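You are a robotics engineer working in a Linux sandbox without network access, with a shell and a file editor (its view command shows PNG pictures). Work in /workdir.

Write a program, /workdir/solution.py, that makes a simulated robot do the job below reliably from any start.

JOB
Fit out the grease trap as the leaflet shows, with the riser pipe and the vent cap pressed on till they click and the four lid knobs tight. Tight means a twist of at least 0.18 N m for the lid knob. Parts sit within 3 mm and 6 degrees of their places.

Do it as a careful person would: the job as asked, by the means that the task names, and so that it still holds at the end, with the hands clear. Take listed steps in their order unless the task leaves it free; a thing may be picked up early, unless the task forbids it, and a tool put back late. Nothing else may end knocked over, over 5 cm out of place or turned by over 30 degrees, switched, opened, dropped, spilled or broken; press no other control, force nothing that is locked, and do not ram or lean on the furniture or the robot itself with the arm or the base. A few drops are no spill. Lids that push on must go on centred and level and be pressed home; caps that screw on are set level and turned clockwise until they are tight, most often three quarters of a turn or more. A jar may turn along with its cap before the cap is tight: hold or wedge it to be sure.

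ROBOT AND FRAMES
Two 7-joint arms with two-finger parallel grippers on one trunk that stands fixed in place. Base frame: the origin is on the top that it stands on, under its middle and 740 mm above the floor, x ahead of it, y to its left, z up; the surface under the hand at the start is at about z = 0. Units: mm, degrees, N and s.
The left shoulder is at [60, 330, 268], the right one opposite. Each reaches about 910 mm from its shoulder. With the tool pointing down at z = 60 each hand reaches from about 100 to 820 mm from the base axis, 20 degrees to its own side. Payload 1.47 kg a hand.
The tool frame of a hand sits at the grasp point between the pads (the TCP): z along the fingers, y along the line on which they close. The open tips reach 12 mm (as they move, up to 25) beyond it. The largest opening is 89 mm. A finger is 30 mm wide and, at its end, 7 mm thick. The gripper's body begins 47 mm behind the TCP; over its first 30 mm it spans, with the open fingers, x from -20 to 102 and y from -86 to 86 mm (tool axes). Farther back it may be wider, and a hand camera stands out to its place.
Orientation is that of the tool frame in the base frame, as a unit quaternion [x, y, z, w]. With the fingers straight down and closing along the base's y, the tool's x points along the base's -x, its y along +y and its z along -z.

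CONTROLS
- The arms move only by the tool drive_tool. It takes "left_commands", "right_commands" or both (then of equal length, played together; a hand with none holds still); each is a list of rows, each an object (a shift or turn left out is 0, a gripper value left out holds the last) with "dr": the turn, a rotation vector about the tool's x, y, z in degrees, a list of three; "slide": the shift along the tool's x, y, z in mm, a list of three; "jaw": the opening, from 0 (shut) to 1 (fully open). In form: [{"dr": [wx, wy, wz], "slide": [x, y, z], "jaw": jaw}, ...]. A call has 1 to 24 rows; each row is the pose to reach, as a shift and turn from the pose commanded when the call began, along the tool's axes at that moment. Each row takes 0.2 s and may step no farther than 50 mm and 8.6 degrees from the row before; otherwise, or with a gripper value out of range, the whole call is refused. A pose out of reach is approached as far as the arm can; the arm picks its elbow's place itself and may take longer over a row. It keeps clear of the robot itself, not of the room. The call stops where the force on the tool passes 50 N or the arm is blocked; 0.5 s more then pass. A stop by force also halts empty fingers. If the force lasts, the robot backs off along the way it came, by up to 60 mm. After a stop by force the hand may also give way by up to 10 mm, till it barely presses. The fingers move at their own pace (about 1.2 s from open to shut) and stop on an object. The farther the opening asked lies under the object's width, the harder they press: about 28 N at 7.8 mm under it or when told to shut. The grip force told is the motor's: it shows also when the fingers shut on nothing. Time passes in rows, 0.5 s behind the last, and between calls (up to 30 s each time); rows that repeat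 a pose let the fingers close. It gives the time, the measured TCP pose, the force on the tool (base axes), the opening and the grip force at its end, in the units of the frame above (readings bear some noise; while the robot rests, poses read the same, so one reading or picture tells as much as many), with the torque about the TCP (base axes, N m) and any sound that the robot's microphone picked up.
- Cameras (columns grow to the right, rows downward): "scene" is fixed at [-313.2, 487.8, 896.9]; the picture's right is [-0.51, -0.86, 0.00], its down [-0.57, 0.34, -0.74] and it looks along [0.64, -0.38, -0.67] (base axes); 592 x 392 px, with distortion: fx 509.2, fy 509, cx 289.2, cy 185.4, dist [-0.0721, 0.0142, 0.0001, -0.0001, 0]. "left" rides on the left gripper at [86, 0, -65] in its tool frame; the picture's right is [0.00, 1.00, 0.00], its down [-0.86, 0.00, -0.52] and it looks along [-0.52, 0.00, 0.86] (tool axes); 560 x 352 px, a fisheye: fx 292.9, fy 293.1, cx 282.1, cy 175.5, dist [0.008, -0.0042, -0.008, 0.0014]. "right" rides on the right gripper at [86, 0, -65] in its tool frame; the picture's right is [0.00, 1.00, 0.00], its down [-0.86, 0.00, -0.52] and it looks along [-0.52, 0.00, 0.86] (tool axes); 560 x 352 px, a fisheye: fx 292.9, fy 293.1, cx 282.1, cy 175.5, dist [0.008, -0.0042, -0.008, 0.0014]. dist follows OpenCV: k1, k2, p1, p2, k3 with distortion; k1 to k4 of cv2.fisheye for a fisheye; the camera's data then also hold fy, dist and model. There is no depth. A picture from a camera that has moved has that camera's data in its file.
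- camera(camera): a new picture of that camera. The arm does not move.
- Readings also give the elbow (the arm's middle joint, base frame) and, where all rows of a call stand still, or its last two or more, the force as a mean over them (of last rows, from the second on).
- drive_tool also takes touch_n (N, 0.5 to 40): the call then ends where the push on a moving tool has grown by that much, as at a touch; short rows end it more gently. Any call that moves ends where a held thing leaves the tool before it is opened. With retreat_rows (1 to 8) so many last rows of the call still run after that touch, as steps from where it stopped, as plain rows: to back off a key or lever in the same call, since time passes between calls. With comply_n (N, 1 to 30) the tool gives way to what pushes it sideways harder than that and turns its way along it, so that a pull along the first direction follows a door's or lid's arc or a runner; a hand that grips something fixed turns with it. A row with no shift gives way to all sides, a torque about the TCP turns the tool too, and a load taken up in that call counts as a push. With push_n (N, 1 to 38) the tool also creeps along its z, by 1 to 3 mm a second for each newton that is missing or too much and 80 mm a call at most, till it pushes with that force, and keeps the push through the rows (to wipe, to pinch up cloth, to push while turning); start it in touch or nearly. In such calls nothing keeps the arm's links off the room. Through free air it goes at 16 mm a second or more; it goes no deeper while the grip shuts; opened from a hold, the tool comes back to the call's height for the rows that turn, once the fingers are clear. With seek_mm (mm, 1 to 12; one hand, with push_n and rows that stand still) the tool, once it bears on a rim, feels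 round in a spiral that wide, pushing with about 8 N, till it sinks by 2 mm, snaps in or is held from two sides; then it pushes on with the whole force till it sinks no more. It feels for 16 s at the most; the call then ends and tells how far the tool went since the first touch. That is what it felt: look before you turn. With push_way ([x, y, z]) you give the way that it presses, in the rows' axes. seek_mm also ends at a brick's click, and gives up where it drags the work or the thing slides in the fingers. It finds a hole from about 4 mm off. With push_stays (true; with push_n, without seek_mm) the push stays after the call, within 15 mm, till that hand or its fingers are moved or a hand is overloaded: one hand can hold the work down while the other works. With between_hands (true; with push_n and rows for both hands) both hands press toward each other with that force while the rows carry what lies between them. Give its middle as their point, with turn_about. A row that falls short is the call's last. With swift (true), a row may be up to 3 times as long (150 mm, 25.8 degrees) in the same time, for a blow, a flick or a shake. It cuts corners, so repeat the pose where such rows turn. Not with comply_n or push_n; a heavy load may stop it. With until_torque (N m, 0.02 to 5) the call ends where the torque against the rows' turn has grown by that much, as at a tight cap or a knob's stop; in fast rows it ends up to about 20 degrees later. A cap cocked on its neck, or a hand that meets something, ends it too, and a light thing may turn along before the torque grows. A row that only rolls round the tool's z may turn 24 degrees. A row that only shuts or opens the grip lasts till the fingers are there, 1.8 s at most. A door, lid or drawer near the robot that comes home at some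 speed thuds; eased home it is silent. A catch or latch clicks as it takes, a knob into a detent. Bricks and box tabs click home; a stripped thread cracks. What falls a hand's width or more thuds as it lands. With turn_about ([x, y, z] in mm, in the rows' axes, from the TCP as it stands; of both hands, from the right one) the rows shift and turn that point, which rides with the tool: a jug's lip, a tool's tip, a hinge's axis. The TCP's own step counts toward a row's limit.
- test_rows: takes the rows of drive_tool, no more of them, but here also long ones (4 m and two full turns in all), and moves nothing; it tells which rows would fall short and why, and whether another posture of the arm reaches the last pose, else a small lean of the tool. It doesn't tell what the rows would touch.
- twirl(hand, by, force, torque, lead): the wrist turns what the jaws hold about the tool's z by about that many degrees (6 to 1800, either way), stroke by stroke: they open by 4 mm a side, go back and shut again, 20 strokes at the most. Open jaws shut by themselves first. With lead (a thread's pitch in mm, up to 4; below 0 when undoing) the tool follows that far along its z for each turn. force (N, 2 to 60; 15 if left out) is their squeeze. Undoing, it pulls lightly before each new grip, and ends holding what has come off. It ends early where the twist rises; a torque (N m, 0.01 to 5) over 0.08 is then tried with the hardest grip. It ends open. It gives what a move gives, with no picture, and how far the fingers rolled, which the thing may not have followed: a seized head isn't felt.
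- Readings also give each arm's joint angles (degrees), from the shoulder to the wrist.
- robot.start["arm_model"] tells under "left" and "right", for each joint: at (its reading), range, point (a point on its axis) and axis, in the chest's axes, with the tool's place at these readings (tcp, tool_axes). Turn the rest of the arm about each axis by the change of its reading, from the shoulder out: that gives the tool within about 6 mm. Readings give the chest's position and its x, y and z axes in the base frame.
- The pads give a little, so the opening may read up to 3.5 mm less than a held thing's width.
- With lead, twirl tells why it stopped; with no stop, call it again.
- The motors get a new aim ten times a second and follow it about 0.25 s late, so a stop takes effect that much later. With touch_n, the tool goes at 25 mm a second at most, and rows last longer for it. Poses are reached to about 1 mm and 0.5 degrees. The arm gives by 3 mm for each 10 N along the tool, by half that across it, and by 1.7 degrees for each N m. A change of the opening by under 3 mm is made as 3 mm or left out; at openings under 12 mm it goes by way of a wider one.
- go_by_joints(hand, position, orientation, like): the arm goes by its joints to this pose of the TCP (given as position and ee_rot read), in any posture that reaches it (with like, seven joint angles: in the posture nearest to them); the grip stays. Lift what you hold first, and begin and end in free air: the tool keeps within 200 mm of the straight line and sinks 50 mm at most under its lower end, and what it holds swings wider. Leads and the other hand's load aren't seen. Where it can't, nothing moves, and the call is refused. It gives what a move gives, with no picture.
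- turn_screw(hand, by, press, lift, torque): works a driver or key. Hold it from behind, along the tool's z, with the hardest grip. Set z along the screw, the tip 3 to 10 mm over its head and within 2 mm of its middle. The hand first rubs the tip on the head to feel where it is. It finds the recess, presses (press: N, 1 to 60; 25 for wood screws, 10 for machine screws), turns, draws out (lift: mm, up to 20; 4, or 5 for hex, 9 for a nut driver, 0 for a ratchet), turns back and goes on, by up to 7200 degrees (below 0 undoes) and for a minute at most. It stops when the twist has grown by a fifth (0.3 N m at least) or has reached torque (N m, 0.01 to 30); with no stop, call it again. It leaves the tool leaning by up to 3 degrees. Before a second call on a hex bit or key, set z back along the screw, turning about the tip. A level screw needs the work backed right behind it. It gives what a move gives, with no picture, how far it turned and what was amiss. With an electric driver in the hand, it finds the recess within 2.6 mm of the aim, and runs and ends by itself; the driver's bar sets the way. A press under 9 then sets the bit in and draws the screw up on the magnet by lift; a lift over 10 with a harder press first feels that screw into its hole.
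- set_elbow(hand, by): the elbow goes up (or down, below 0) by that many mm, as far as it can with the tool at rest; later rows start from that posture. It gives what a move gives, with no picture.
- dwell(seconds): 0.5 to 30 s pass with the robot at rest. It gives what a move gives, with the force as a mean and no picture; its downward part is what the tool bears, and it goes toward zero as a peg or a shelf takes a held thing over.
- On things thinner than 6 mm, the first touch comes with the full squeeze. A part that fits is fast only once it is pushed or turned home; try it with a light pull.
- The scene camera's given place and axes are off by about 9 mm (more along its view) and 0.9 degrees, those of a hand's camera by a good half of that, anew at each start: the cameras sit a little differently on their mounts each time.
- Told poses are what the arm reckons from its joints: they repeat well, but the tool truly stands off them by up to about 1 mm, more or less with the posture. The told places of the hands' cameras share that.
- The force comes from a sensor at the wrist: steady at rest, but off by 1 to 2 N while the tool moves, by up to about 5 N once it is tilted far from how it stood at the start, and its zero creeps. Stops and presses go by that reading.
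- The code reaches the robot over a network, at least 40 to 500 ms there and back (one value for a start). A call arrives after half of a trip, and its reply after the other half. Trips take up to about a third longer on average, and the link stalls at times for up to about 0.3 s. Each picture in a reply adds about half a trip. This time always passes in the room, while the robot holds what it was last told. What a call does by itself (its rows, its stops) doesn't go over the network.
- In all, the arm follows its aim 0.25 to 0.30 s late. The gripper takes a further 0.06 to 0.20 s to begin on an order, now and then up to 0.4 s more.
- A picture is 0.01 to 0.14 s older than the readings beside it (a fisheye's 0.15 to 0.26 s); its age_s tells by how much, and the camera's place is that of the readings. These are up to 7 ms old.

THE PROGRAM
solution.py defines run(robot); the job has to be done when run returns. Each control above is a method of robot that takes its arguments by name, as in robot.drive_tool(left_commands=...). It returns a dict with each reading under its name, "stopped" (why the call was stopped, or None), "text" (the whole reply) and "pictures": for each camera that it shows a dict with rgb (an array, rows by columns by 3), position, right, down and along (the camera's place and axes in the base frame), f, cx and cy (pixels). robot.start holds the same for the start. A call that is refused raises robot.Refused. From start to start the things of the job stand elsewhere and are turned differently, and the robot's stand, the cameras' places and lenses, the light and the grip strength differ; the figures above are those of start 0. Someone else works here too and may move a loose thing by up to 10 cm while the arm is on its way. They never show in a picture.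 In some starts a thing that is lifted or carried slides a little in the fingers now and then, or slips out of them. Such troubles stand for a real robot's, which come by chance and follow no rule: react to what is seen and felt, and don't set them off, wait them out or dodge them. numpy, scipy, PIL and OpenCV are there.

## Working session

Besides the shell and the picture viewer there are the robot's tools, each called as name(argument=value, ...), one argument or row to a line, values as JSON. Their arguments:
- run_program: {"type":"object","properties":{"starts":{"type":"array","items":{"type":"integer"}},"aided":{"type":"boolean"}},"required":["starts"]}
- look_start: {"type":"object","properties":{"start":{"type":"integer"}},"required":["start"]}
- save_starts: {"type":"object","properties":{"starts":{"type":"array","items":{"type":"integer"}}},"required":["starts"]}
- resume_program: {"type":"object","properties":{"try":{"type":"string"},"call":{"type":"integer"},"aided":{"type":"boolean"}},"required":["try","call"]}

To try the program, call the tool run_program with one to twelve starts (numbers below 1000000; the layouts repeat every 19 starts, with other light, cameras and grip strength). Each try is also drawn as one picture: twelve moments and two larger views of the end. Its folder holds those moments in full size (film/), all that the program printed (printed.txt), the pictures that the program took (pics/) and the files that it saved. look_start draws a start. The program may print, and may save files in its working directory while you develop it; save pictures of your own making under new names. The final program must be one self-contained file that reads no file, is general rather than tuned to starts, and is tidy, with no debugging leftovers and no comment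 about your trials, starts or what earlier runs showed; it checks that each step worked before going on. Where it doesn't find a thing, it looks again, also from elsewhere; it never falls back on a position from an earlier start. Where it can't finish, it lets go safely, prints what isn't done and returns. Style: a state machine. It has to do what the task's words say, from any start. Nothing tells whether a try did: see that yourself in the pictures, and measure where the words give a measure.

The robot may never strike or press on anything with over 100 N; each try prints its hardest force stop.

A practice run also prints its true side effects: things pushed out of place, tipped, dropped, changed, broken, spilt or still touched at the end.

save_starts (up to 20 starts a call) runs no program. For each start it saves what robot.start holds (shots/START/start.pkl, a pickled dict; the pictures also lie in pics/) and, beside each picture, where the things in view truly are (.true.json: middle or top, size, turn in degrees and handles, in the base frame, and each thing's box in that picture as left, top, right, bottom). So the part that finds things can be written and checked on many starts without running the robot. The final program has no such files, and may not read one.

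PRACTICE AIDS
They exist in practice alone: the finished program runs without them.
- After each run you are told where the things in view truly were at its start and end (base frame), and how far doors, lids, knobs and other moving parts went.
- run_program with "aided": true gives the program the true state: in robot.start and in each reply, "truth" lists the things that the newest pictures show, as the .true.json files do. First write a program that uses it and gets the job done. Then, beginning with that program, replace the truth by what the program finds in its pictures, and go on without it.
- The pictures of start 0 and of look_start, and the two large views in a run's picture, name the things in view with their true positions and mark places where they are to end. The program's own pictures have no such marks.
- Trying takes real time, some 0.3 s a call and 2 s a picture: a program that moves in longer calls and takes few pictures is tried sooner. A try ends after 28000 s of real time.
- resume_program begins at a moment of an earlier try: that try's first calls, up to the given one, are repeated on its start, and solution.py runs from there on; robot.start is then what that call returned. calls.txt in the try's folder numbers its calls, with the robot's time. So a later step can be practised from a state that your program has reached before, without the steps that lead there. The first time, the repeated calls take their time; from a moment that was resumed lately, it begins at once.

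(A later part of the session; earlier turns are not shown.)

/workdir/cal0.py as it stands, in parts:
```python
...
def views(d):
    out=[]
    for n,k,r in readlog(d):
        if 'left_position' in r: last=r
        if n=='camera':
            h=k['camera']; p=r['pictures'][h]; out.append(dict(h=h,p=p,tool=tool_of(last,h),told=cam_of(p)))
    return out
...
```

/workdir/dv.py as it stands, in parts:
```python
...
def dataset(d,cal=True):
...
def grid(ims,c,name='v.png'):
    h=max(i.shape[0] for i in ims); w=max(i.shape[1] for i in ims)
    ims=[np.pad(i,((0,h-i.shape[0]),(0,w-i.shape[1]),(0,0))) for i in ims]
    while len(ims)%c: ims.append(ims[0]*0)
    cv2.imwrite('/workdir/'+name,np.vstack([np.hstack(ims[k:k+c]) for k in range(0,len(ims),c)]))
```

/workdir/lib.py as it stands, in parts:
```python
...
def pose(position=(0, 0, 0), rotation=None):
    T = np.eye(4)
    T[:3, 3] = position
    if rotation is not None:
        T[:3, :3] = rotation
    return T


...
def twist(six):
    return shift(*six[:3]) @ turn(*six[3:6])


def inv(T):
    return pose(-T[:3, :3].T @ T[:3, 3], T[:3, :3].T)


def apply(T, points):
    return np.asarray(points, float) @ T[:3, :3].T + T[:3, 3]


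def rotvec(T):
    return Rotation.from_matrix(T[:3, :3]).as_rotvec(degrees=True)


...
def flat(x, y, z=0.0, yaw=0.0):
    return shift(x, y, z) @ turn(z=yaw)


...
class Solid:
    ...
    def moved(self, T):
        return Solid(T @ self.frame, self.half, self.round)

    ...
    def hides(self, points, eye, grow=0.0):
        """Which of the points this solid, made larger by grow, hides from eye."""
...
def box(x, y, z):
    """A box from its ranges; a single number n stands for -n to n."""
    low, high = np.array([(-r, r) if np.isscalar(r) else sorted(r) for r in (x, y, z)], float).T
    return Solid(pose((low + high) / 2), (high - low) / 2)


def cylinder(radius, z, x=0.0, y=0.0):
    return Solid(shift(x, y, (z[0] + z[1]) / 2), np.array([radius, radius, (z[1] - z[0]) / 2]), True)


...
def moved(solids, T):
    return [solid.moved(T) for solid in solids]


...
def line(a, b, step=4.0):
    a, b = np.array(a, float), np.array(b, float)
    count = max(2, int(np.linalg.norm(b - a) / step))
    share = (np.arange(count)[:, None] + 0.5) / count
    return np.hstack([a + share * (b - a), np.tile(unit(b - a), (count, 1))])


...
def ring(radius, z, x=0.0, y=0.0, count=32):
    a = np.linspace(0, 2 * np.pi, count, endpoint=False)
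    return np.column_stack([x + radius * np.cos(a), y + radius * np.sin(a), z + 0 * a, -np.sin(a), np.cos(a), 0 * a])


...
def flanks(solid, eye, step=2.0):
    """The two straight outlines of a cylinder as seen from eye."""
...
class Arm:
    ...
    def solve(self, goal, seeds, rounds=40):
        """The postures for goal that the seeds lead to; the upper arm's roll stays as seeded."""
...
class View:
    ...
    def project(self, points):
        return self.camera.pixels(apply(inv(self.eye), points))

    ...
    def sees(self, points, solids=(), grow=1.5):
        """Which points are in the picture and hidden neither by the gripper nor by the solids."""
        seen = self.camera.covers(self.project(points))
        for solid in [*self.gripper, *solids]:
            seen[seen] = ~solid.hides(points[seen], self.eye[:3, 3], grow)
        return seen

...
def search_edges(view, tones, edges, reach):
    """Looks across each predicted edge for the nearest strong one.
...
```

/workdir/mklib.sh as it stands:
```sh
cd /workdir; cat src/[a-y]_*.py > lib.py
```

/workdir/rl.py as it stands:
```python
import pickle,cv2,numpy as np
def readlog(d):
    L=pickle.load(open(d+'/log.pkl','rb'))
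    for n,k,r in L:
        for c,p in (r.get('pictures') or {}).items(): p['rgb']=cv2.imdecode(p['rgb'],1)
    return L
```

View /workdir/v.png

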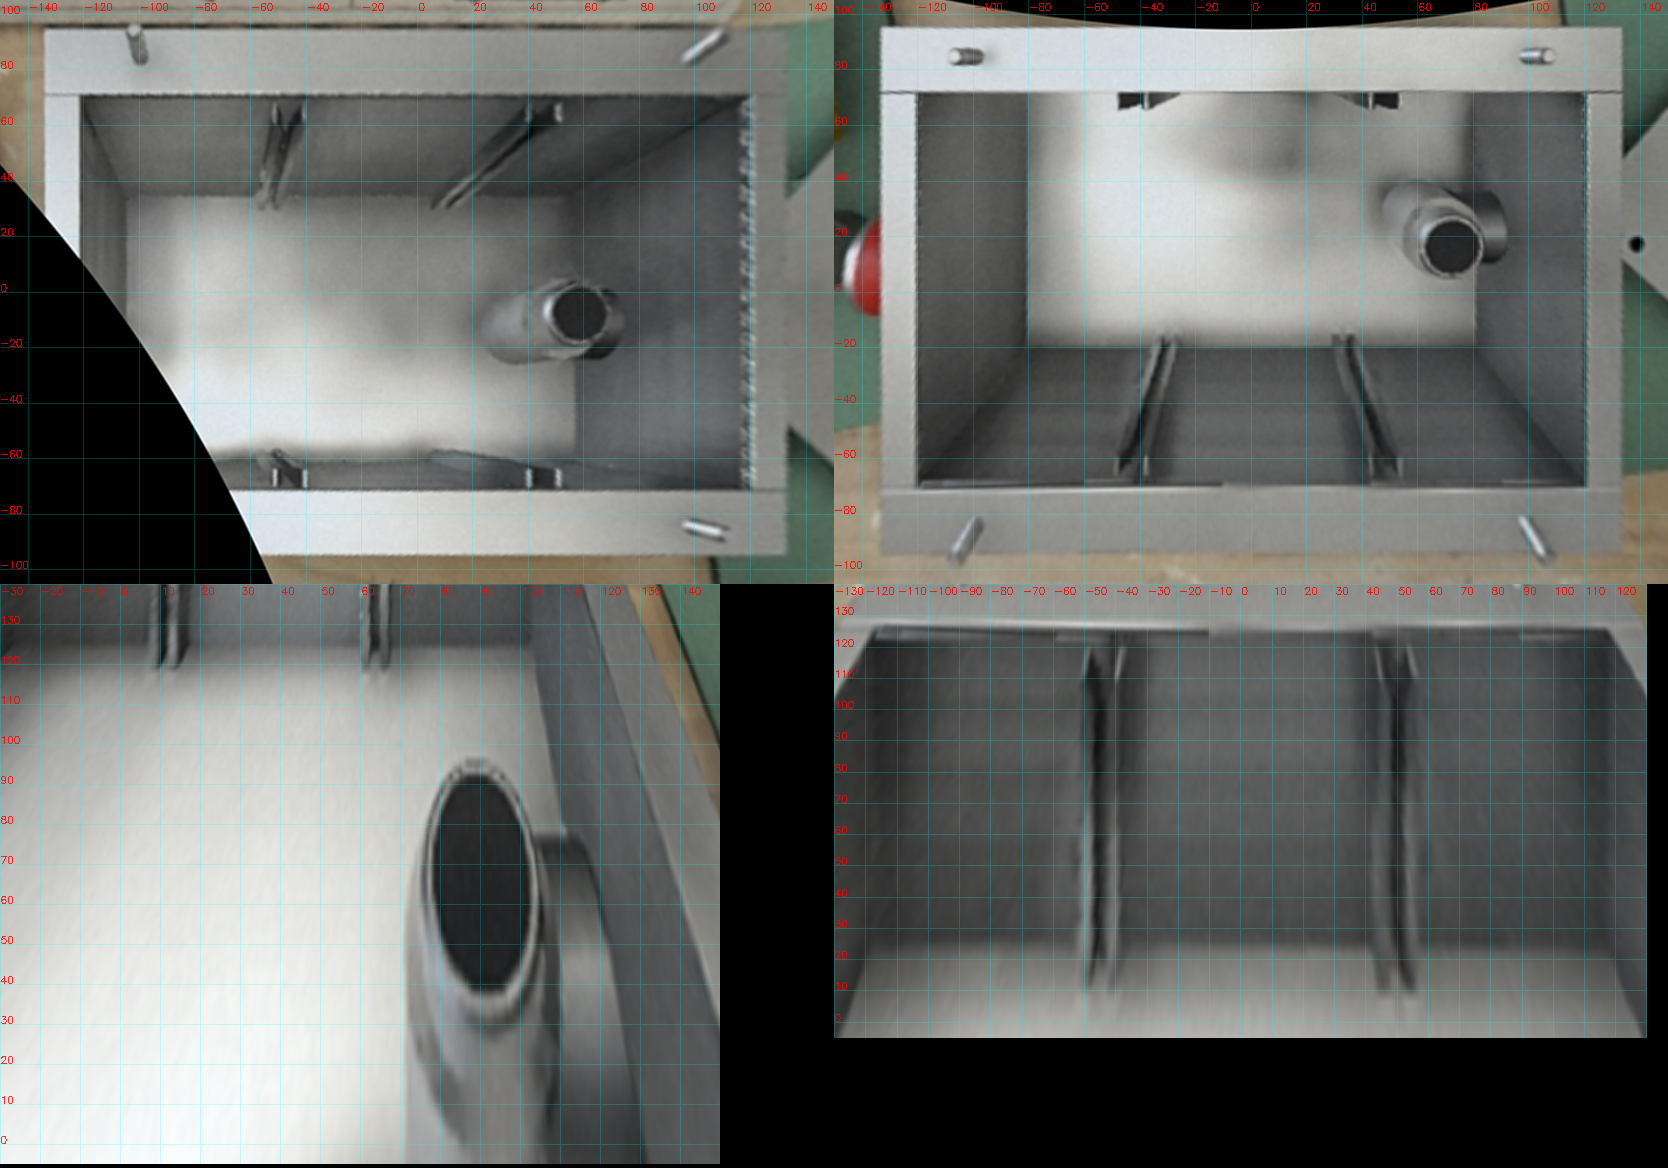

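```bash
cd /workdir; cat > src/e_fit.py <<'E'


# ---------------------------------------------------------------------------
# Fitting a model's edges to pictures
# ---------------------------------------------------------------------------

@dataclass
class Model:
    """A thing in its own frame: origin in the middle of its foot, z up."""
    name: str
    solids: list
    edges: np.ndarray
    barrels: list = field(default_factory=list)     # cylinders whose flanks count as edges

    def outline(self, T, view, others=()):
        """The edges that view shows of the model at T, in the model's frame."""
        eye = apply(inv(T), view.eye[:3, 3])
        edges = np.vstack([self.edges] + [flanks(barrel, eye) for barrel in self.barrels])
        seen = view.sees(apply(T, edges[:, :3]), others)
        for solid in self.solids:
            seen[seen] = ~solid.hides(edges[seen, :3], eye, -0.45)
        return edges[seen]


def placed(T, edges):
    return np.hstack([apply(T, edges[:, :3]), edges[:, 3:] @ T[:3, :3].T])


# How far a fit may move a pose: shifts in mm, then turns in degrees.
SLIDE = np.array([20, 20, 0, 0, 0, 0])
PLANAR = np.array([20, 20, 0, 0, 0, 20])
LEVEL = np.array([20, 20, 10, 0, 0, 20])
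FREE = np.array([20, 20, 10, 5, 5, 20])


def fit_pose(model, T, views, freedom, reaches=(6, 4, 2.5, 2), others=(), axes=np.eye(3)):
    """Moves the model from T onto the edges in the views.

    Gives the pose and its support, the share of its visible edges that the pictures bear out."""
    free = np.asarray(freedom) > 0
    stiffness = np.diag(1 / np.asarray(freedom, float)[free] ** 2)
    tones = [view.tones for view in views]
    total, support = np.zeros(6), 0.0
    for reach in reaches:
        centre = apply(T, model.edges[:, :3].mean(axis=0))
        rows, misses, strengths = [], [], []
        for view, tone in zip(views, tones):
            edges = placed(T, model.outline(T, view, others))
            if len(edges) < 8:
                continue
            found, normal, strength = search_edges(view, tone, edges, reach)
            pixels = view.project(edges[:, :3])
            slope = np.stack([np.sum((view.project(edges[:, :3] + step) - pixels) * normal, axis=1)
                              for step in np.eye(3)], axis=1)
            rows.append(np.hstack([slope @ axes, np.radians(np.cross(edges[:, :3] - centre, slope)) @ axes]))
            misses.append(np.sum((found - pixels) * normal, axis=1))
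            strengths.append(strength)
        if not rows:
            return T, 0.0
        J, miss, strength = np.vstack(rows)[:, free], np.concatenate(misses), np.concatenate(strengths)
        step = np.zeros(free.sum())
        for scale in np.geomspace(reach, reach / 3, 5):
            weight = strength / (1 + ((miss - J @ step) / scale) ** 2) ** 2
            step = np.linalg.solve((J.T * weight) @ J + stiffness, (J.T * weight) @ miss - stiffness @ total[free])
        support = float(np.mean(strength * np.exp(-((miss - J @ step) / 1.2) ** 2)))
        six = np.zeros(6)
        six[free] = step
        total += six
        frame = pose(centre, axes)
        T = frame @ twist(six) @ inv(frame) @ T
    return T, support
E
cat >> dv.py <<'E'
def draw(v,items,zoom=3,size=None,centre=None,gain=1.0):
    P=[v.project(apply(T,m.outline(T,v)[:,:3])) for m,T in items]
    A=np.vstack(P) if P else np.zeros((0,2))
    if centre is None: centre=(A.min(0)+A.max(0))/2 if len(A) else np.array([280,176])
    if size is None: size=(np.ptp(A,axis=0)+16) if len(A) else (100,100)
    size=np.array(size,float)*np.ones(2); o=np.array(centre)-size/2
    im=cv2.warpAffine(v.rgb[...,::-1],np.array([[zoom,0,-o[0]*zoom],[0,zoom,-o[1]*zoom]]),tuple((size*zoom).astype(int)),flags=cv2.INTER_CUBIC)
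    im=(255*(im/255.)**(1/gain)).astype(np.uint8)
    for k,p in enumerate(P):
        for x,y in (p-o)*zoom: cv2.circle(im,(int(x*16),int(y*16)),12,[(255,0,255),(0,255,0),(255,255,0)][k%3],-1,cv2.LINE_AA,4)
    return im
def fitdims(make,p,T,views,freedom,reaches=(4,3,2,2,1.5),sig=3.0):
    # make(params)->Model ; joint fit of dims and pose (world-frame twist about T origin)
    names=list(p); x=np.r_[[p[n] for n in names],np.zeros(6)].astype(float); x0=x.copy(); n=len(names)
    P=lambda x: pose(T[:3,3])@twist(x[n:])@pose(rotation=T[:3,:3])
    def alledges(x,v):
        m=make(**dict(zip(names,x))); eye=apply(inv(P(x)),v.eye[:3,3])
        return placed(P(x),np.vstack([m.edges]+[flanks(b,eye,1e9) if 0 else np.vstack([flanks(b,eye,b.half[2]*2/8.01)]) for b in m.barrels])),m
    for reach in reaches:
        data=[]
        for v in views:
            E,m=alledges(x,v); seen=v.sees(E[:,:3])
            for s in moved(m.solids,P(x)): seen&=~s.hides(E[:,:3],v.eye[:3,3],-0.45)
            if seen.sum()>5: data.append((v,seen,*search_edges(v,v.tones,E[seen],reach)))
        def res(x): return np.concatenate([np.sum((v.project(alledges(x,v)[0][seen,:3])-f)*nn,1)*np.sqrt(s) for v,seen,f,nn,s in data]+[(x-x0)[:n]/sig,x[n:]/(np.array(freedom)+1e-4)/3])
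        r=least_squares(res,x,loss='soft_l1',f_scale=0.3,max_nfev=6); x=r.x
    print({a:round(float(b),2) for a,b in zip(names,x)},'pose',P(x)[:3,3],rotvec(P(x)),'res',np.median(abs(r.fun)).round(2))
    return make(**dict(zip(names,x))),P(x)
def L(a,b,n): 
    return line(a,b,np.linalg.norm(np.subtract(a,b))/(n+.01))
def RC(x,y,z,n,m,x0=0):
    c=[(x0-x,-y,z),(x0+x,-y,z),(x0+x,y,z),(x0-x,y,z)]
    return np.vstack([L(c[i-1],c[i],n if i%2 else m) for i in range(4)])
def WF(x,y,z0,z1,n,m,k):
    return np.vstack([RC(x,y,z0,n,m),RC(x,y,z1,n,m)]+[L((a*x,b*y,z0),(a*x,b*y,z1),k) for a in(-1,1) for b in (-1,1)])
E
cat > dim1.py <<'E'
from dv import *
V,c,_,_=dataset('runs/009_start38')
t=[v for v in V if v.tag=='tank']
def tank(ox,oy,ix,iy,z,sx,sy,sr,sz,ux,uz,ur,fx,fy,fz,s1,s2,sw,gz):
    S=[box(ox,(s*iy,s*oy),(z-3,z)) for s in(-1,1)]+[box((s*ix,s*ox),oy,(z-3,z)) for s in(-1,1)]+[box(ix+2,(s*iy,s*(iy+2)),(0,z)) for s in(-1,1)]+[box((s*ix,s*(ix+2)),iy,(0,z)) for s in(-1,1)]
    B=[cylinder(sr,(z,sz),a*sx,b*sy) for a in(-1,1) for b in(-1,1)]
    E=[RC(ox,oy,z,40,30),RC(ix,iy,z,40,30),ring(ur,uz,ux),RC(fx,fy,fz,20,20)]+[ring(sr,sz,a*sx,b*sy,8) for a in(-1,1) for b in(-1,1)]
    return Model('t',S+B,np.vstack(E),B)
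m,T=fitdims(tank,dict(ox=135,oy=96,ix=122,iy=72,z=117.5,sx=100,sy=85,sr=3,sz=134,ux=91,uz=66,ur=13,fx=122,fy=72,fz=4,s1=0,s2=0,sw=0,gz=0),flat(335,-60,0,-90),t,PLANAR)
ims=[draw(t[i],[(m,T)],1.6,(560,352),(280,176)) for i in (1,5)]
l=[v for v in V if v.tag=='lid']
def lid(ox,oy,z,hx,hy,hr,bx,by,bz,bz0,vx,vr,vz,vo):
    S=[box(ox,oy,(0,z)),box(bx,by,(bz0,bz))]; B=[cylinder(vo,(z,vz),vx)]
    return Model('l',S+B,np.vstack([RC(ox,oy,z,40,30),WF(bx,by,bz0,bz,20,3,3),ring(vr,vz,vx)]+[ring(hr,z,a*hx,b*hy,16) for a in(-1,1) for b in(-1,1)]),B)
m,T=fitdims(lid,dict(ox=135,oy=96,z=3,hx=100,hy=85,hr=4,bx=45,by=5,bz=39,bz0=29,vx=91,vr=8,vz=20,vo=11),flat(319,-395,18,-131.5),l,PLANAR,(7,5,4,3,2,2,1.5))
ims+=[draw(l[i],[(m,T)],1.6,(560,352),(280,176)) for i in (0,4)]
grid(ims,2)
E
python3 dim1.py
```

```text
{'ox': 134.95, 'oy': 95.57, 'ix': 121.81, 'iy': 71.8, 'z': 118.07, 'sx': 99.67, 'sy': 84.59, 'sr': 2.59, 'sz': 134.04, 'ux': 89.91, 'uz': 68.49, 'ur': 11.69, 'fx': 124.71, 'fy': 66.67, 'fz': 9.98, 's1': 0.0, 's2': 0.0, 'sw': -0.0, 'gz': -0.0} pose [335.01 -60.13   0.  ] [ -0.    -0.   -90.01] res 0.31Traceback (most recent call last):
  File "/workdir/dim1.py", line 15, in <module>
    m,T=fitdims(lid,dict(ox=135,oy=96,z=3,hx=100,hy=85,hr=4,bx=45,by=5,bz=39,bz0=29,vx=91,vr=8,vz=20,vo=11),flat(319,-395,18,-131.5),l,PLANAR,(7,5,4,3,2,2,1.5))
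        ~~~~~~~^^^^^^^^^^^^^^^^^^^^^^^^^^^^^^^^^^^^^^^^^^^^^^^^^^^^^^^^^^^^^^^^^^^^^^^^^^^^^^^^^^^^^^^^^^^^^^^^^^^^^^^^^^^^^^^^^^^^^^^^^^^^^^^^^^^^^^^^^^^^^^^^^
  File "/workdir/dv.py", line 67, in fitdims
    r=least_squares(res,x,loss='soft_l1',f_scale=0.3,max_nfev=6); x=r.x
    return func(*args, **kwargs)
    result = trf(vector_fun.fun, vector_fun.jac, x0, f0, J0, lb, ub, ftol, xtol,
                 gtol, max_nfev, x_scale, loss_function, tr_solver,
                 tr_options.copy(), verbose, callback=callback_wrapped)
    return trf_no_bounds(
        fun, jac, x0, f0, J0, ftol, xtol, gtol, max_nfev, x_scale,
        loss_function, tr_solver, tr_options, verbose, callback=callback)
    f_new = fun(x_new)
    self._update_fun()
    ~~~~~~~~~~~~~~~~^^
    self.f = self.fun_wrapped(xp_copy(self.x))
             ~~~~~~~~~~~~~~~~^^^^^^^^^^^^^^^^^
    return np.atleast_1d(self.fun(x))
                         ~~~~~~~~^^^
    return self.f(x, *self.args, **self.kwargs)
           ~~~~~~^^^^^^^^^^^^^^^^^^^^^^^^^^^^^^
  File "/workdir/dv.py", line 66, in res
    def res(x): return np.concatenate([np.sum((v.project(alledges(x,v)[0][seen,:3])-f)*nn,1)*np.sqrt(s) for v,seen,f,nn,s in data]+[(x-x0)[:n]/sig,x[n:]/(np.array(freedom)+1e-4)/3])
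                                                         ~~~~~~~~~~~~~~~~^^^^^^^^^
IndexError: boolean index did not match indexed array along axis 0; size of axis is 344 but size of corresponding boolean axis is 356
```

View /workdir/v.png

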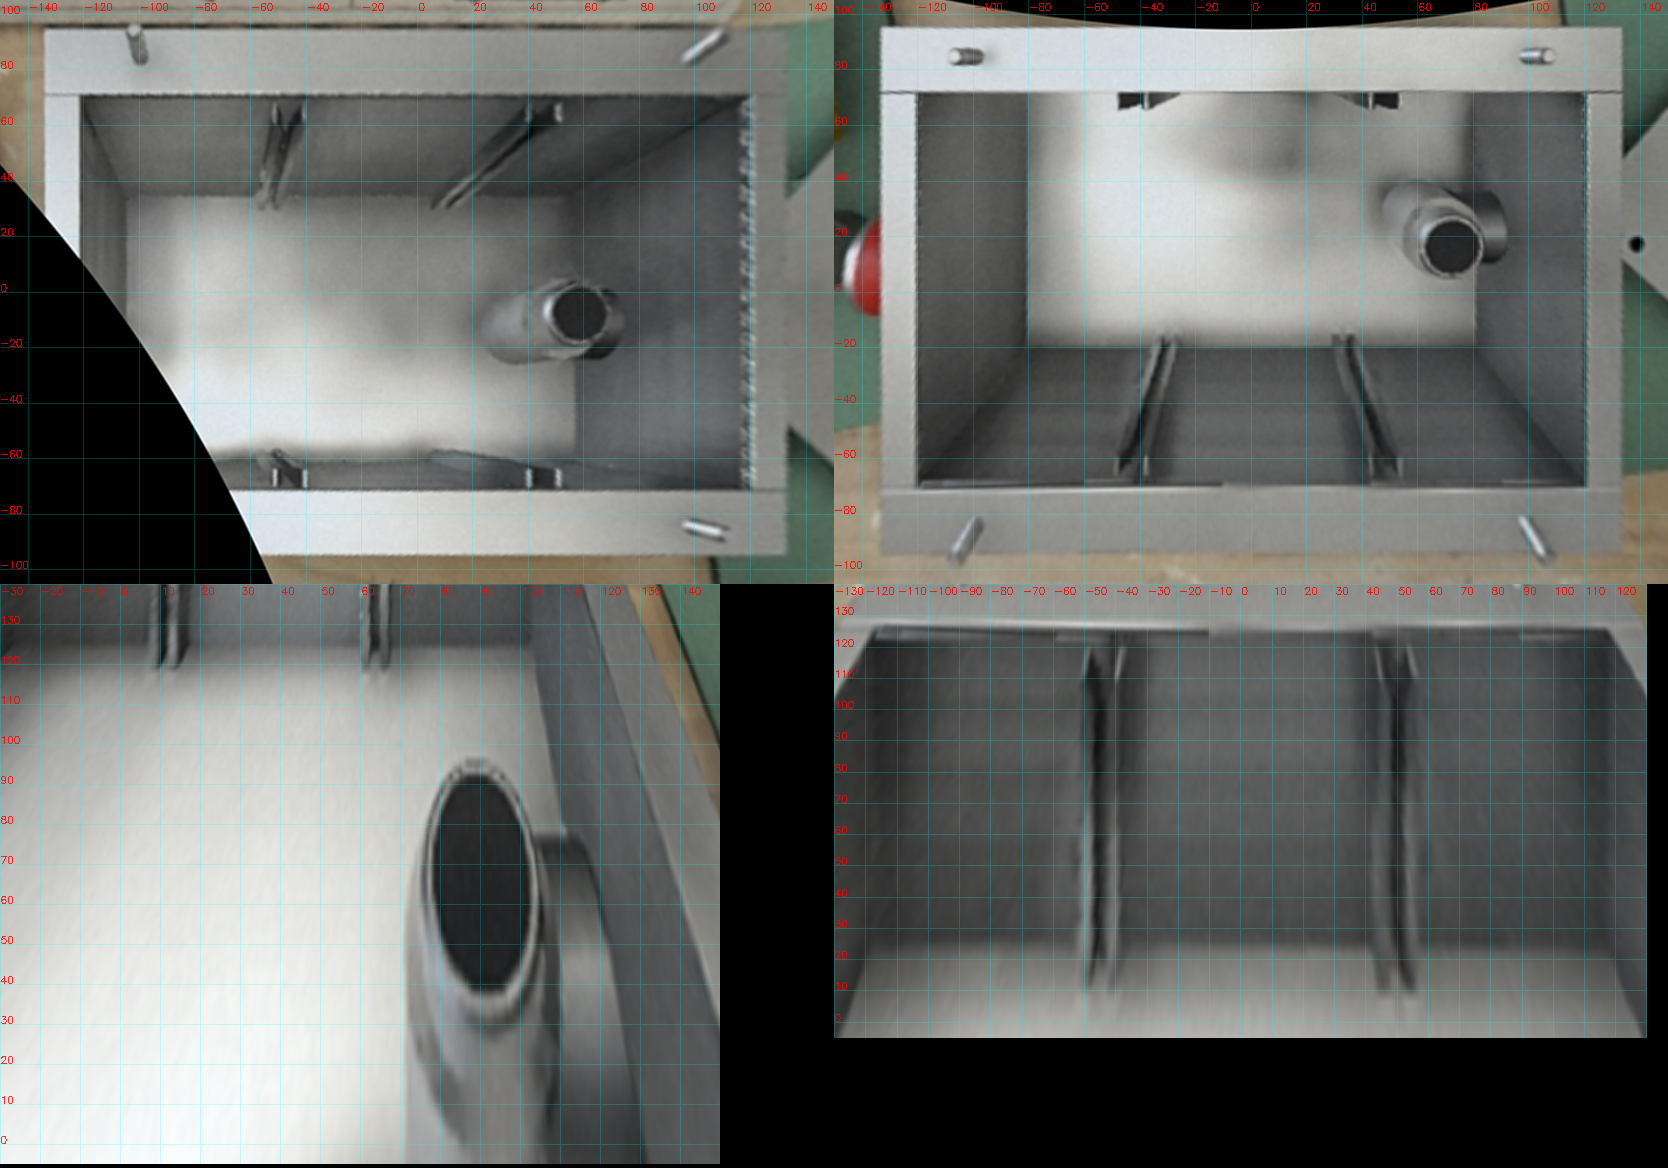

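```bash
cd /workdir && ls -la . src && wc -l src/*.py
```

```text
.:
total 12252
drwxr-xr-x  7 agent agent    4096 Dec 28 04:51 .
drwxr-xr-x 22 root  root     4096 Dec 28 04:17 ..
-rw-r--r--  1 agent agent    1538 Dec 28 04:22 base0.py
-rwxr-xr-x  1 agent agent     189 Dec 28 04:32 build.sh
-rw-r--r--  1 agent agent    3840 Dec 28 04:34 cal0.py
-rw-r--r--  1 agent agent     615 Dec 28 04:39 cal1.py
-rw-r--r--  1 agent agent    1263 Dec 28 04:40 cal2.py
-rw-r--r--  1 agent agent     979 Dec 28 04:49 cal3.py
-rw-r--r--  1 agent agent     260 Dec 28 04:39 cal_0.pkl
-rw-r--r--  1 agent agent     260 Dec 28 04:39 cal_1.pkl
-rw-r--r--  1 agent agent     260 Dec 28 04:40 cal_10.pkl
-rw-r--r--  1 agent agent     260 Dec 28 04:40 cal_13.pkl
-rw-r--r--  1 agent agent     260 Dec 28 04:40 cal_17.pkl
-rw-r--r--  1 agent agent     260 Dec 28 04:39 cal_3.pkl
-rw-r--r--  1 agent agent     260 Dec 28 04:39 cal_4.pkl
-rw-r--r--  1 agent agent     260 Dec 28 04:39 cal_5.pkl
-rw-r--r--  1 agent agent     260 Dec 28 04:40 cal_6.pkl
-rw-r--r--  1 agent agent     260 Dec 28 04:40 cal_7.pkl
-rw-r--r--  1 agent agent     829 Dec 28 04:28 devlog.py
-rw-r--r--  1 agent agent    1367 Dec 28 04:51 dim1.py
-rw-r--r--  1 agent agent    4751 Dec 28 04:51 dv.py
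-rw-r--r--  1 agent agent   25627 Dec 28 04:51 lib.py
-rw-r--r--  1 agent agent 2152023 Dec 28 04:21 m0.png
-rw-r--r--  1 agent agent 2281201 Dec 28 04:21 m12.png
-rw-r--r--  1 agent agent  373599 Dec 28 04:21 m18.png
-rw-r--r--  1 agent agent 2197446 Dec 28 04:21 m6.png
-rw-r--r--  1 agent agent    1414 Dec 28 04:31 meas.py
-rw-r--r--  1 agent agent      41 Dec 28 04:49 mklib.sh
-rw-r--r--  1 agent agent     483 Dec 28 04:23 mont.py
drwxr-xr-x  2 agent agent    4096 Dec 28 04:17 pics
-rw-r--r--  1 agent agent     210 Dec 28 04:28 rl.py
drwxr-xr-x 19 agent agent    4096 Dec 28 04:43 runs
drwxr-xr-x 21 agent agent    4096 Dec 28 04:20 shots
-rw-r--r--  1 agent agent    8514 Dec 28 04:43 solution.py
drwxr-xr-x  2 agent agent    4096 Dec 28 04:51 src
drwxr-xr-x  3 agent agent    4096 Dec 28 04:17 start0
-rw-r--r--  1 agent agent    2953 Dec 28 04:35 t_data.py
-rw-r--r--  1 agent agent    2020 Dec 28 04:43 t_meas.py
-rw-r--r--  1 agent agent    1398 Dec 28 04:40 t_settle.py
-rw-r--r--  1 agent agent    1002 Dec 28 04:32 t_survey.py
-rw-r--r--  1 agent agent     330 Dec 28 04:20 tl.py
-rw-r--r--  1 agent agent 1835131 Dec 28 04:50 v.png
-rw-r--r--  1 agent agent 3501474 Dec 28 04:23 v2.png

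src:
total 40
drwxr-xr-x 2 agent agent  4096 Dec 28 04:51 .
drwxr-xr-x 7 agent agent  4096 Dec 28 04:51 ..
-rw-r--r-- 1 agent agent  1862 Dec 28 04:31 a_geom.py
-rw-r--r-- 1 agent agent  6400 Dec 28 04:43 b_shapes.py
-rw-r--r-- 1 agent agent  3803 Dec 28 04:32 c_arm.py
-rw-r--r-- 1 agent agent 10413 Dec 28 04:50 d_view.py
-rw-r--r-- 1 agent agent  3149 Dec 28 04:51 e_fit.py
   81 src/a_geom.py
  156 src/b_shapes.py
   76 src/c_arm.py
  209 src/d_view.py
   71 src/e_fit.py
  593 total
```

```bash
cd /workdir && cat src/a_geom.py src/b_shapes.py src/c_arm.py
```

```text
import itertools
from dataclasses import dataclass, field

import cv2
import numpy as np
from scipy import ndimage
from scipy.optimize import least_squares
from scipy.spatial.transform import Rotation

HANDS = ("left", "right")
UP = np.array([0.0, 0.0, 1.0])


# ---------------------------------------------------------------------------
# Poses (4 x 4 matrices; mm and degrees)
# ---------------------------------------------------------------------------

def pose(position=(0, 0, 0), rotation=None):
    T = np.eye(4)
    T[:3, 3] = position
    if rotation is not None:
        T[:3, :3] = rotation
    return T


def shift(x=0.0, y=0.0, z=0.0):
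    return pose((x, y, z))


def turn(x=0.0, y=0.0, z=0.0):
    return pose(rotation=Rotation.from_rotvec((x, y, z), degrees=True).as_matrix())


def twist(six):
    return shift(*six[:3]) @ turn(*six[3:6])


def inv(T):
    return pose(-T[:3, :3].T @ T[:3, 3], T[:3, :3].T)


def apply(T, points):
    return np.asarray(points, float) @ T[:3, :3].T + T[:3, 3]


def rotvec(T):
    return Rotation.from_matrix(T[:3, :3]).as_rotvec(degrees=True)


def unit(v):
    v = np.asarray(v, float)
    return v / np.maximum(np.linalg.norm(v, axis=-1, keepdims=True), 1e-9)


def angle_between(a, b):
    return float(np.degrees(np.arccos(np.clip(unit(a) @ unit(b), -1, 1))))


def heading(v):
    return float(np.degrees(np.arctan2(v[1], v[0])))


def wrap(angle, period=360.0):
    return (angle + period / 2) % period - period / 2


def flat(x, y, z=0.0, yaw=0.0):
    return shift(x, y, z) @ turn(z=yaw)


def tool_pose(position, yaw, pitch=0.0):
    """Fingers down, the camera looking toward yaw; pitch swings the fingers that way too."""
    return pose(position) @ turn(z=yaw) @ turn(y=180 - pitch)


def raised(T, height):
    return shift(z=height) @ T


def bearing(T):
    return wrap(heading(T[:3, 1]) - 90)


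# ---------------------------------------------------------------------------
# Solids, for hiding and for keeping clear
# ---------------------------------------------------------------------------

@dataclass
class Solid:
    """A box, or a cylinder about its z."""
    frame: np.ndarray
    half: np.ndarray
    round: bool = False

    def moved(self, T):
        return Solid(T @ self.frame, self.half, self.round)

    def distance(self, points):
        p = np.abs((points - self.frame[:3, 3]) @ self.frame[:3, :3])
        if self.round:
            d = np.stack([np.hypot(p[..., 0], p[..., 1]) - self.half[0], p[..., 2] - self.half[2]], axis=-1)
        else:
            d = p - self.half
        return np.linalg.norm(np.maximum(d, 0), axis=-1) + np.minimum(d.max(axis=-1), 0)

    def hides(self, points, eye, grow=0.0):
        """Which of the points this solid, made larger by grow, hides from eye."""
        origin = (eye - self.frame[:3, 3]) @ self.frame[:3, :3]
        way = (points - eye) @ self.frame[:3, :3] + 1e-9
        half = np.maximum(self.half + grow, 0.2)
        a, b = (-half - origin) / way, (half - origin) / way
        enter, leave = np.minimum(a, b).max(axis=-1), np.maximum(a, b).min(axis=-1)
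        if self.round:
            square = way[..., 0] ** 2 + way[..., 1] ** 2
            middle = -(way[..., :2] @ origin[:2]) / square
            reach = np.sqrt(np.maximum(middle ** 2 - (origin[:2] @ origin[:2] - half[0] ** 2) / square, 0))
            enter, leave = np.maximum(enter, middle - reach), np.minimum(leave, middle + reach)
        return np.maximum(enter, 0) < np.minimum(leave, 1)

    def skin(self, step):
        """Points on the surface, about step apart."""
        ticks = [np.linspace(-h, h, int(np.ceil(2 * h / step)) + 1) for h in self.half]
        p = np.stack(np.meshgrid(*ticks, indexing="ij"), axis=-1).reshape(-1, 3)
        p = p[np.any(np.abs(p) > self.half - 1e-6, axis=1)]
        if self.round:
            p[:, :2] = unit(p[:, :2]) * np.abs(p[:, :2]).max(axis=1, keepdims=True)
        return apply(self.frame, p)


def box(x, y, z):
    """A box from its ranges; a single number n stands for -n to n."""
    low, high = np.array([(-r, r) if np.isscalar(r) else sorted(r) for r in (x, y, z)], float).T
    return Solid(pose((low + high) / 2), (high - low) / 2)


def cylinder(radius, z, x=0.0, y=0.0):
    return Solid(shift(x, y, (z[0] + z[1]) / 2), np.array([radius, radius, (z[1] - z[0]) / 2]), True)


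def rod(a, b, radius):
    a, b = np.array(a, float), np.array(b, float)
    axis = Rotation.align_vectors([b - a], [UP])[0].as_matrix()
    return Solid(pose((a + b) / 2, axis), np.array([radius, radius, np.linalg.norm(b - a) / 2]), True)


def moved(solids, T):
    return [solid.moved(T) for solid in solids]


def skin(solids, step):
    return np.concatenate([solid.skin(step) for solid in solids])


def clearance(points, solids, limit=40.0):
    """The least distance from the points to the solids and the table, up to limit."""
    points = points.reshape(-1, 3)
    low, high = points.min(axis=0), points.max(axis=0)
    least = limit
    for solid in solids:
        centre, extent = solid.frame[:3, 3], np.abs(solid.frame[:3, :3]) @ solid.half + least
        if np.all((centre + extent > low) & (centre - extent < high)):
            near = points[np.all(np.abs(points - centre) < extent, axis=1)]
            if len(near):
                least = min(least, solid.distance(near).min())
    return least


# ---------------------------------------------------------------------------
# Edges, as rows of a point and the edge's direction there
# ---------------------------------------------------------------------------

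def line(a, b, step=4.0):
    a, b = np.array(a, float), np.array(b, float)
    count = max(2, int(np.linalg.norm(b - a) / step))
    share = (np.arange(count)[:, None] + 0.5) / count
    return np.hstack([a + share * (b - a), np.tile(unit(b - a), (count, 1))])


def rectangle(x, y, z, step=4.0):
    corners = [(-x, -y, z), (x, -y, z), (x, y, z), (-x, y, z)]
    return np.vstack([line(corners[i - 1], corners[i], step) for i in range(4)])


def ring(radius, z, x=0.0, y=0.0, count=32):
    a = np.linspace(0, 2 * np.pi, count, endpoint=False)
    return np.column_stack([x + radius * np.cos(a), y + radius * np.sin(a), z + 0 * a, -np.sin(a), np.cos(a), 0 * a])


def wireframe(solid, step=3.0):
    edges = []
    for axis in range(3):
        for signs in itertools.product((-1, 1), repeat=2):
            ends = [np.insert(signs, axis, end) * solid.half for end in (-1, 1)]
            edges.append(line(*apply(solid.frame, ends), step))
    return np.vstack(edges)


def flanks(solid, eye, step=2.0):
    """The two straight outlines of a cylinder as seen from eye."""
    local = apply(inv(solid.frame), eye)
    radius, length = solid.half[0], solid.half[2]
    spread = np.arccos(min(1.0, radius / max(np.hypot(*local[:2]), 1e-6)))
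    edges = []
    for a in np.arctan2(local[1], local[0]) + np.array([-spread, spread]):
        ends = [(radius * np.cos(a), radius * np.sin(a), z) for z in (-length, length)]
        edges.append(line(*apply(solid.frame, ends), step))
    return np.vstack(edges)


# ---------------------------------------------------------------------------
# The gripper, in its tool frame
# ---------------------------------------------------------------------------

FULL_OPENING = 88.9
NOMINAL_MOUNT = shift(86, 0, -65) @ turn(y=-31.2) @ turn(z=90)


def tip_depth(opening):
    """How far the finger tips reach beyond the TCP; they swing on 55 mm links."""
    return float(np.sqrt(55 ** 2 - (opening / 2 - 8.5) ** 2) - 29.8)


def fingers(opening):
    inner, tip = opening / 2, tip_depth(opening)
    knuckle = np.interp(opening, (0, 40, 89), (54, 71, 87))
    solids = []
    for s in (-1, 1):
        solids += [box(16, (s * inner, s * (inner + 7.5)), (tip - 14, tip)),
                   box(16, (s * inner, s * (inner + 14)), (tip - 42, tip - 14)),
                   box(20, (s * inner, s * (inner + 27)), (tip - 57, tip - 40)),
                   box(20, (s * inner, s * knuckle), (tip - 100, tip - 55))]
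    return solids


PALM = [box(26, 54, (-70, -46)), box(38, 54, (-160, -70)), box((-61, -37), 18, (-122, -82)),
        rod((37, 0, -125), (86, 0, -90), 8), cylinder(52, (-250, -160)),
        box(16, 16, (-30, 2)).moved(NOMINAL_MOUNT)]


# ---------------------------------------------------------------------------
# Arm kinematics
# ---------------------------------------------------------------------------

class Arm:
    """Forward and inverse kinematics of one arm, for many postures at once."""

    JOINT_MARGIN = np.array([5, 5, 5, 7, 3, 5, 8])

    def __init__(self, start, hand):
        model = start["arm_model"][hand]
        chest = pose(start["chest position"], np.array(start["chest axes"]).T)
        self.side = 1 if hand == "left" else -1
        self.reference = np.array(model["at"])
        self.low, self.high = np.array(model["range"]).T
        self.points = apply(chest, model["point"])
        self.axes = unit(np.array(model["axis"]) @ chest[:3, :3].T)
        self.tool = chest @ pose(model["tcp"], Rotation.from_matrix(np.array(model["tool_axes"]).T).as_matrix())
        self.shoulder = self.points[0]
        self.cross = np.array([np.cross(np.eye(3), axis) for axis in self.axes])

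    def forward(self, q):
        """Tool poses, joint points and joint axes for the postures in the rows of q."""
        q = np.atleast_2d(q)
        angle = np.radians(q - self.reference)[..., None, None]
        steps = np.eye(3) + np.sin(angle) * self.cross + (1 - np.cos(angle)) * (self.cross @ self.cross)
        R, t = np.tile(np.eye(3), (len(q), 1, 1)), np.zeros((len(q), 3))
        points, axes = np.empty((len(q), 7, 3)), np.empty((len(q), 7, 3))
        for j in range(7):
            points[:, j], axes[:, j] = R @ self.points[j] + t, R @ self.axes[j]
            R = R @ steps[:, j]
            t = points[:, j] - R @ self.points[j]
        T = np.tile(np.eye(4), (len(q), 1, 1))
        T[:, :3, :3], T[:, :3, 3] = R, t
        return T @ self.tool, points, axes

    def solve(self, goal, seeds, rounds=40):
        """The postures for goal that the seeds lead to; the upper arm's roll stays as seeded."""
        q = np.array(np.atleast_2d(seeds), float)
        for _ in range(rounds):
            T, points, axes = self.forward(q)
            spin = Rotation.from_matrix(goal[:3, :3] @ T[:, :3, :3].transpose(0, 2, 1)).as_rotvec()
            error = np.hstack([goal[:3, 3] - T[:, :3, 3], 300 * spin])
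            if np.abs(error).max() < 0.2:
                break
            J = np.concatenate([np.cross(axes, T[:, None, :3, 3] - points), 300 * axes], axis=2)
            J[:, 2] = 0
            step = np.degrees(J @ np.linalg.solve(J.transpose(0, 2, 1) @ J + 100 * np.eye(6), error[..., None]))[..., 0]
            q += step / np.maximum(1, np.abs(step).max(axis=1, keepdims=True) / 30)
        return q, np.abs(error).max(axis=1) < 1

    def allowed(self, q):
        return np.all((q > self.low + self.JOINT_MARGIN) & (q < self.high - self.JOINT_MARGIN), axis=-1)

    def postures(self, goal):
        """Elbow-up postures that reach goal, the most relaxed first."""
        wrist = goal[:3, 3] - 246 * goal[:3, 2] - self.shoulder
        base = -self.side * heading(wrist)
        seeds = [[base - roll, -10, roll, 120, twist5, twist6, 0]
                 for roll in (0, -35, 35) for twist5, twist6 in ((0, 65), (90, 40), (-90, 40), (170, -60), (-170, -60))]
        q, reached = self.solve(goal, seeds)
        q = wrap(q[reached])
        q = q[self.allowed(q)]
        found = []
        for candidate in sorted(q, key=self.strain):
            if all(np.abs(candidate - other).max() > 5 for other in found):
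                found.append(candidate)
        return found

    @staticmethod
    def strain(q):
        """How far a posture is from an easy one: stretched, folded, or with the wrist near a stop."""
        return (abs(q[2]) / 35 + max(0, 55 - q[3]) / 10 + max(0, q[3] - 158) / 4 + abs(q[4]) / 90
                + max(0, 20 - abs(q[5])) / 8 + max(0, abs(q[6]) - 140) / 20)
```

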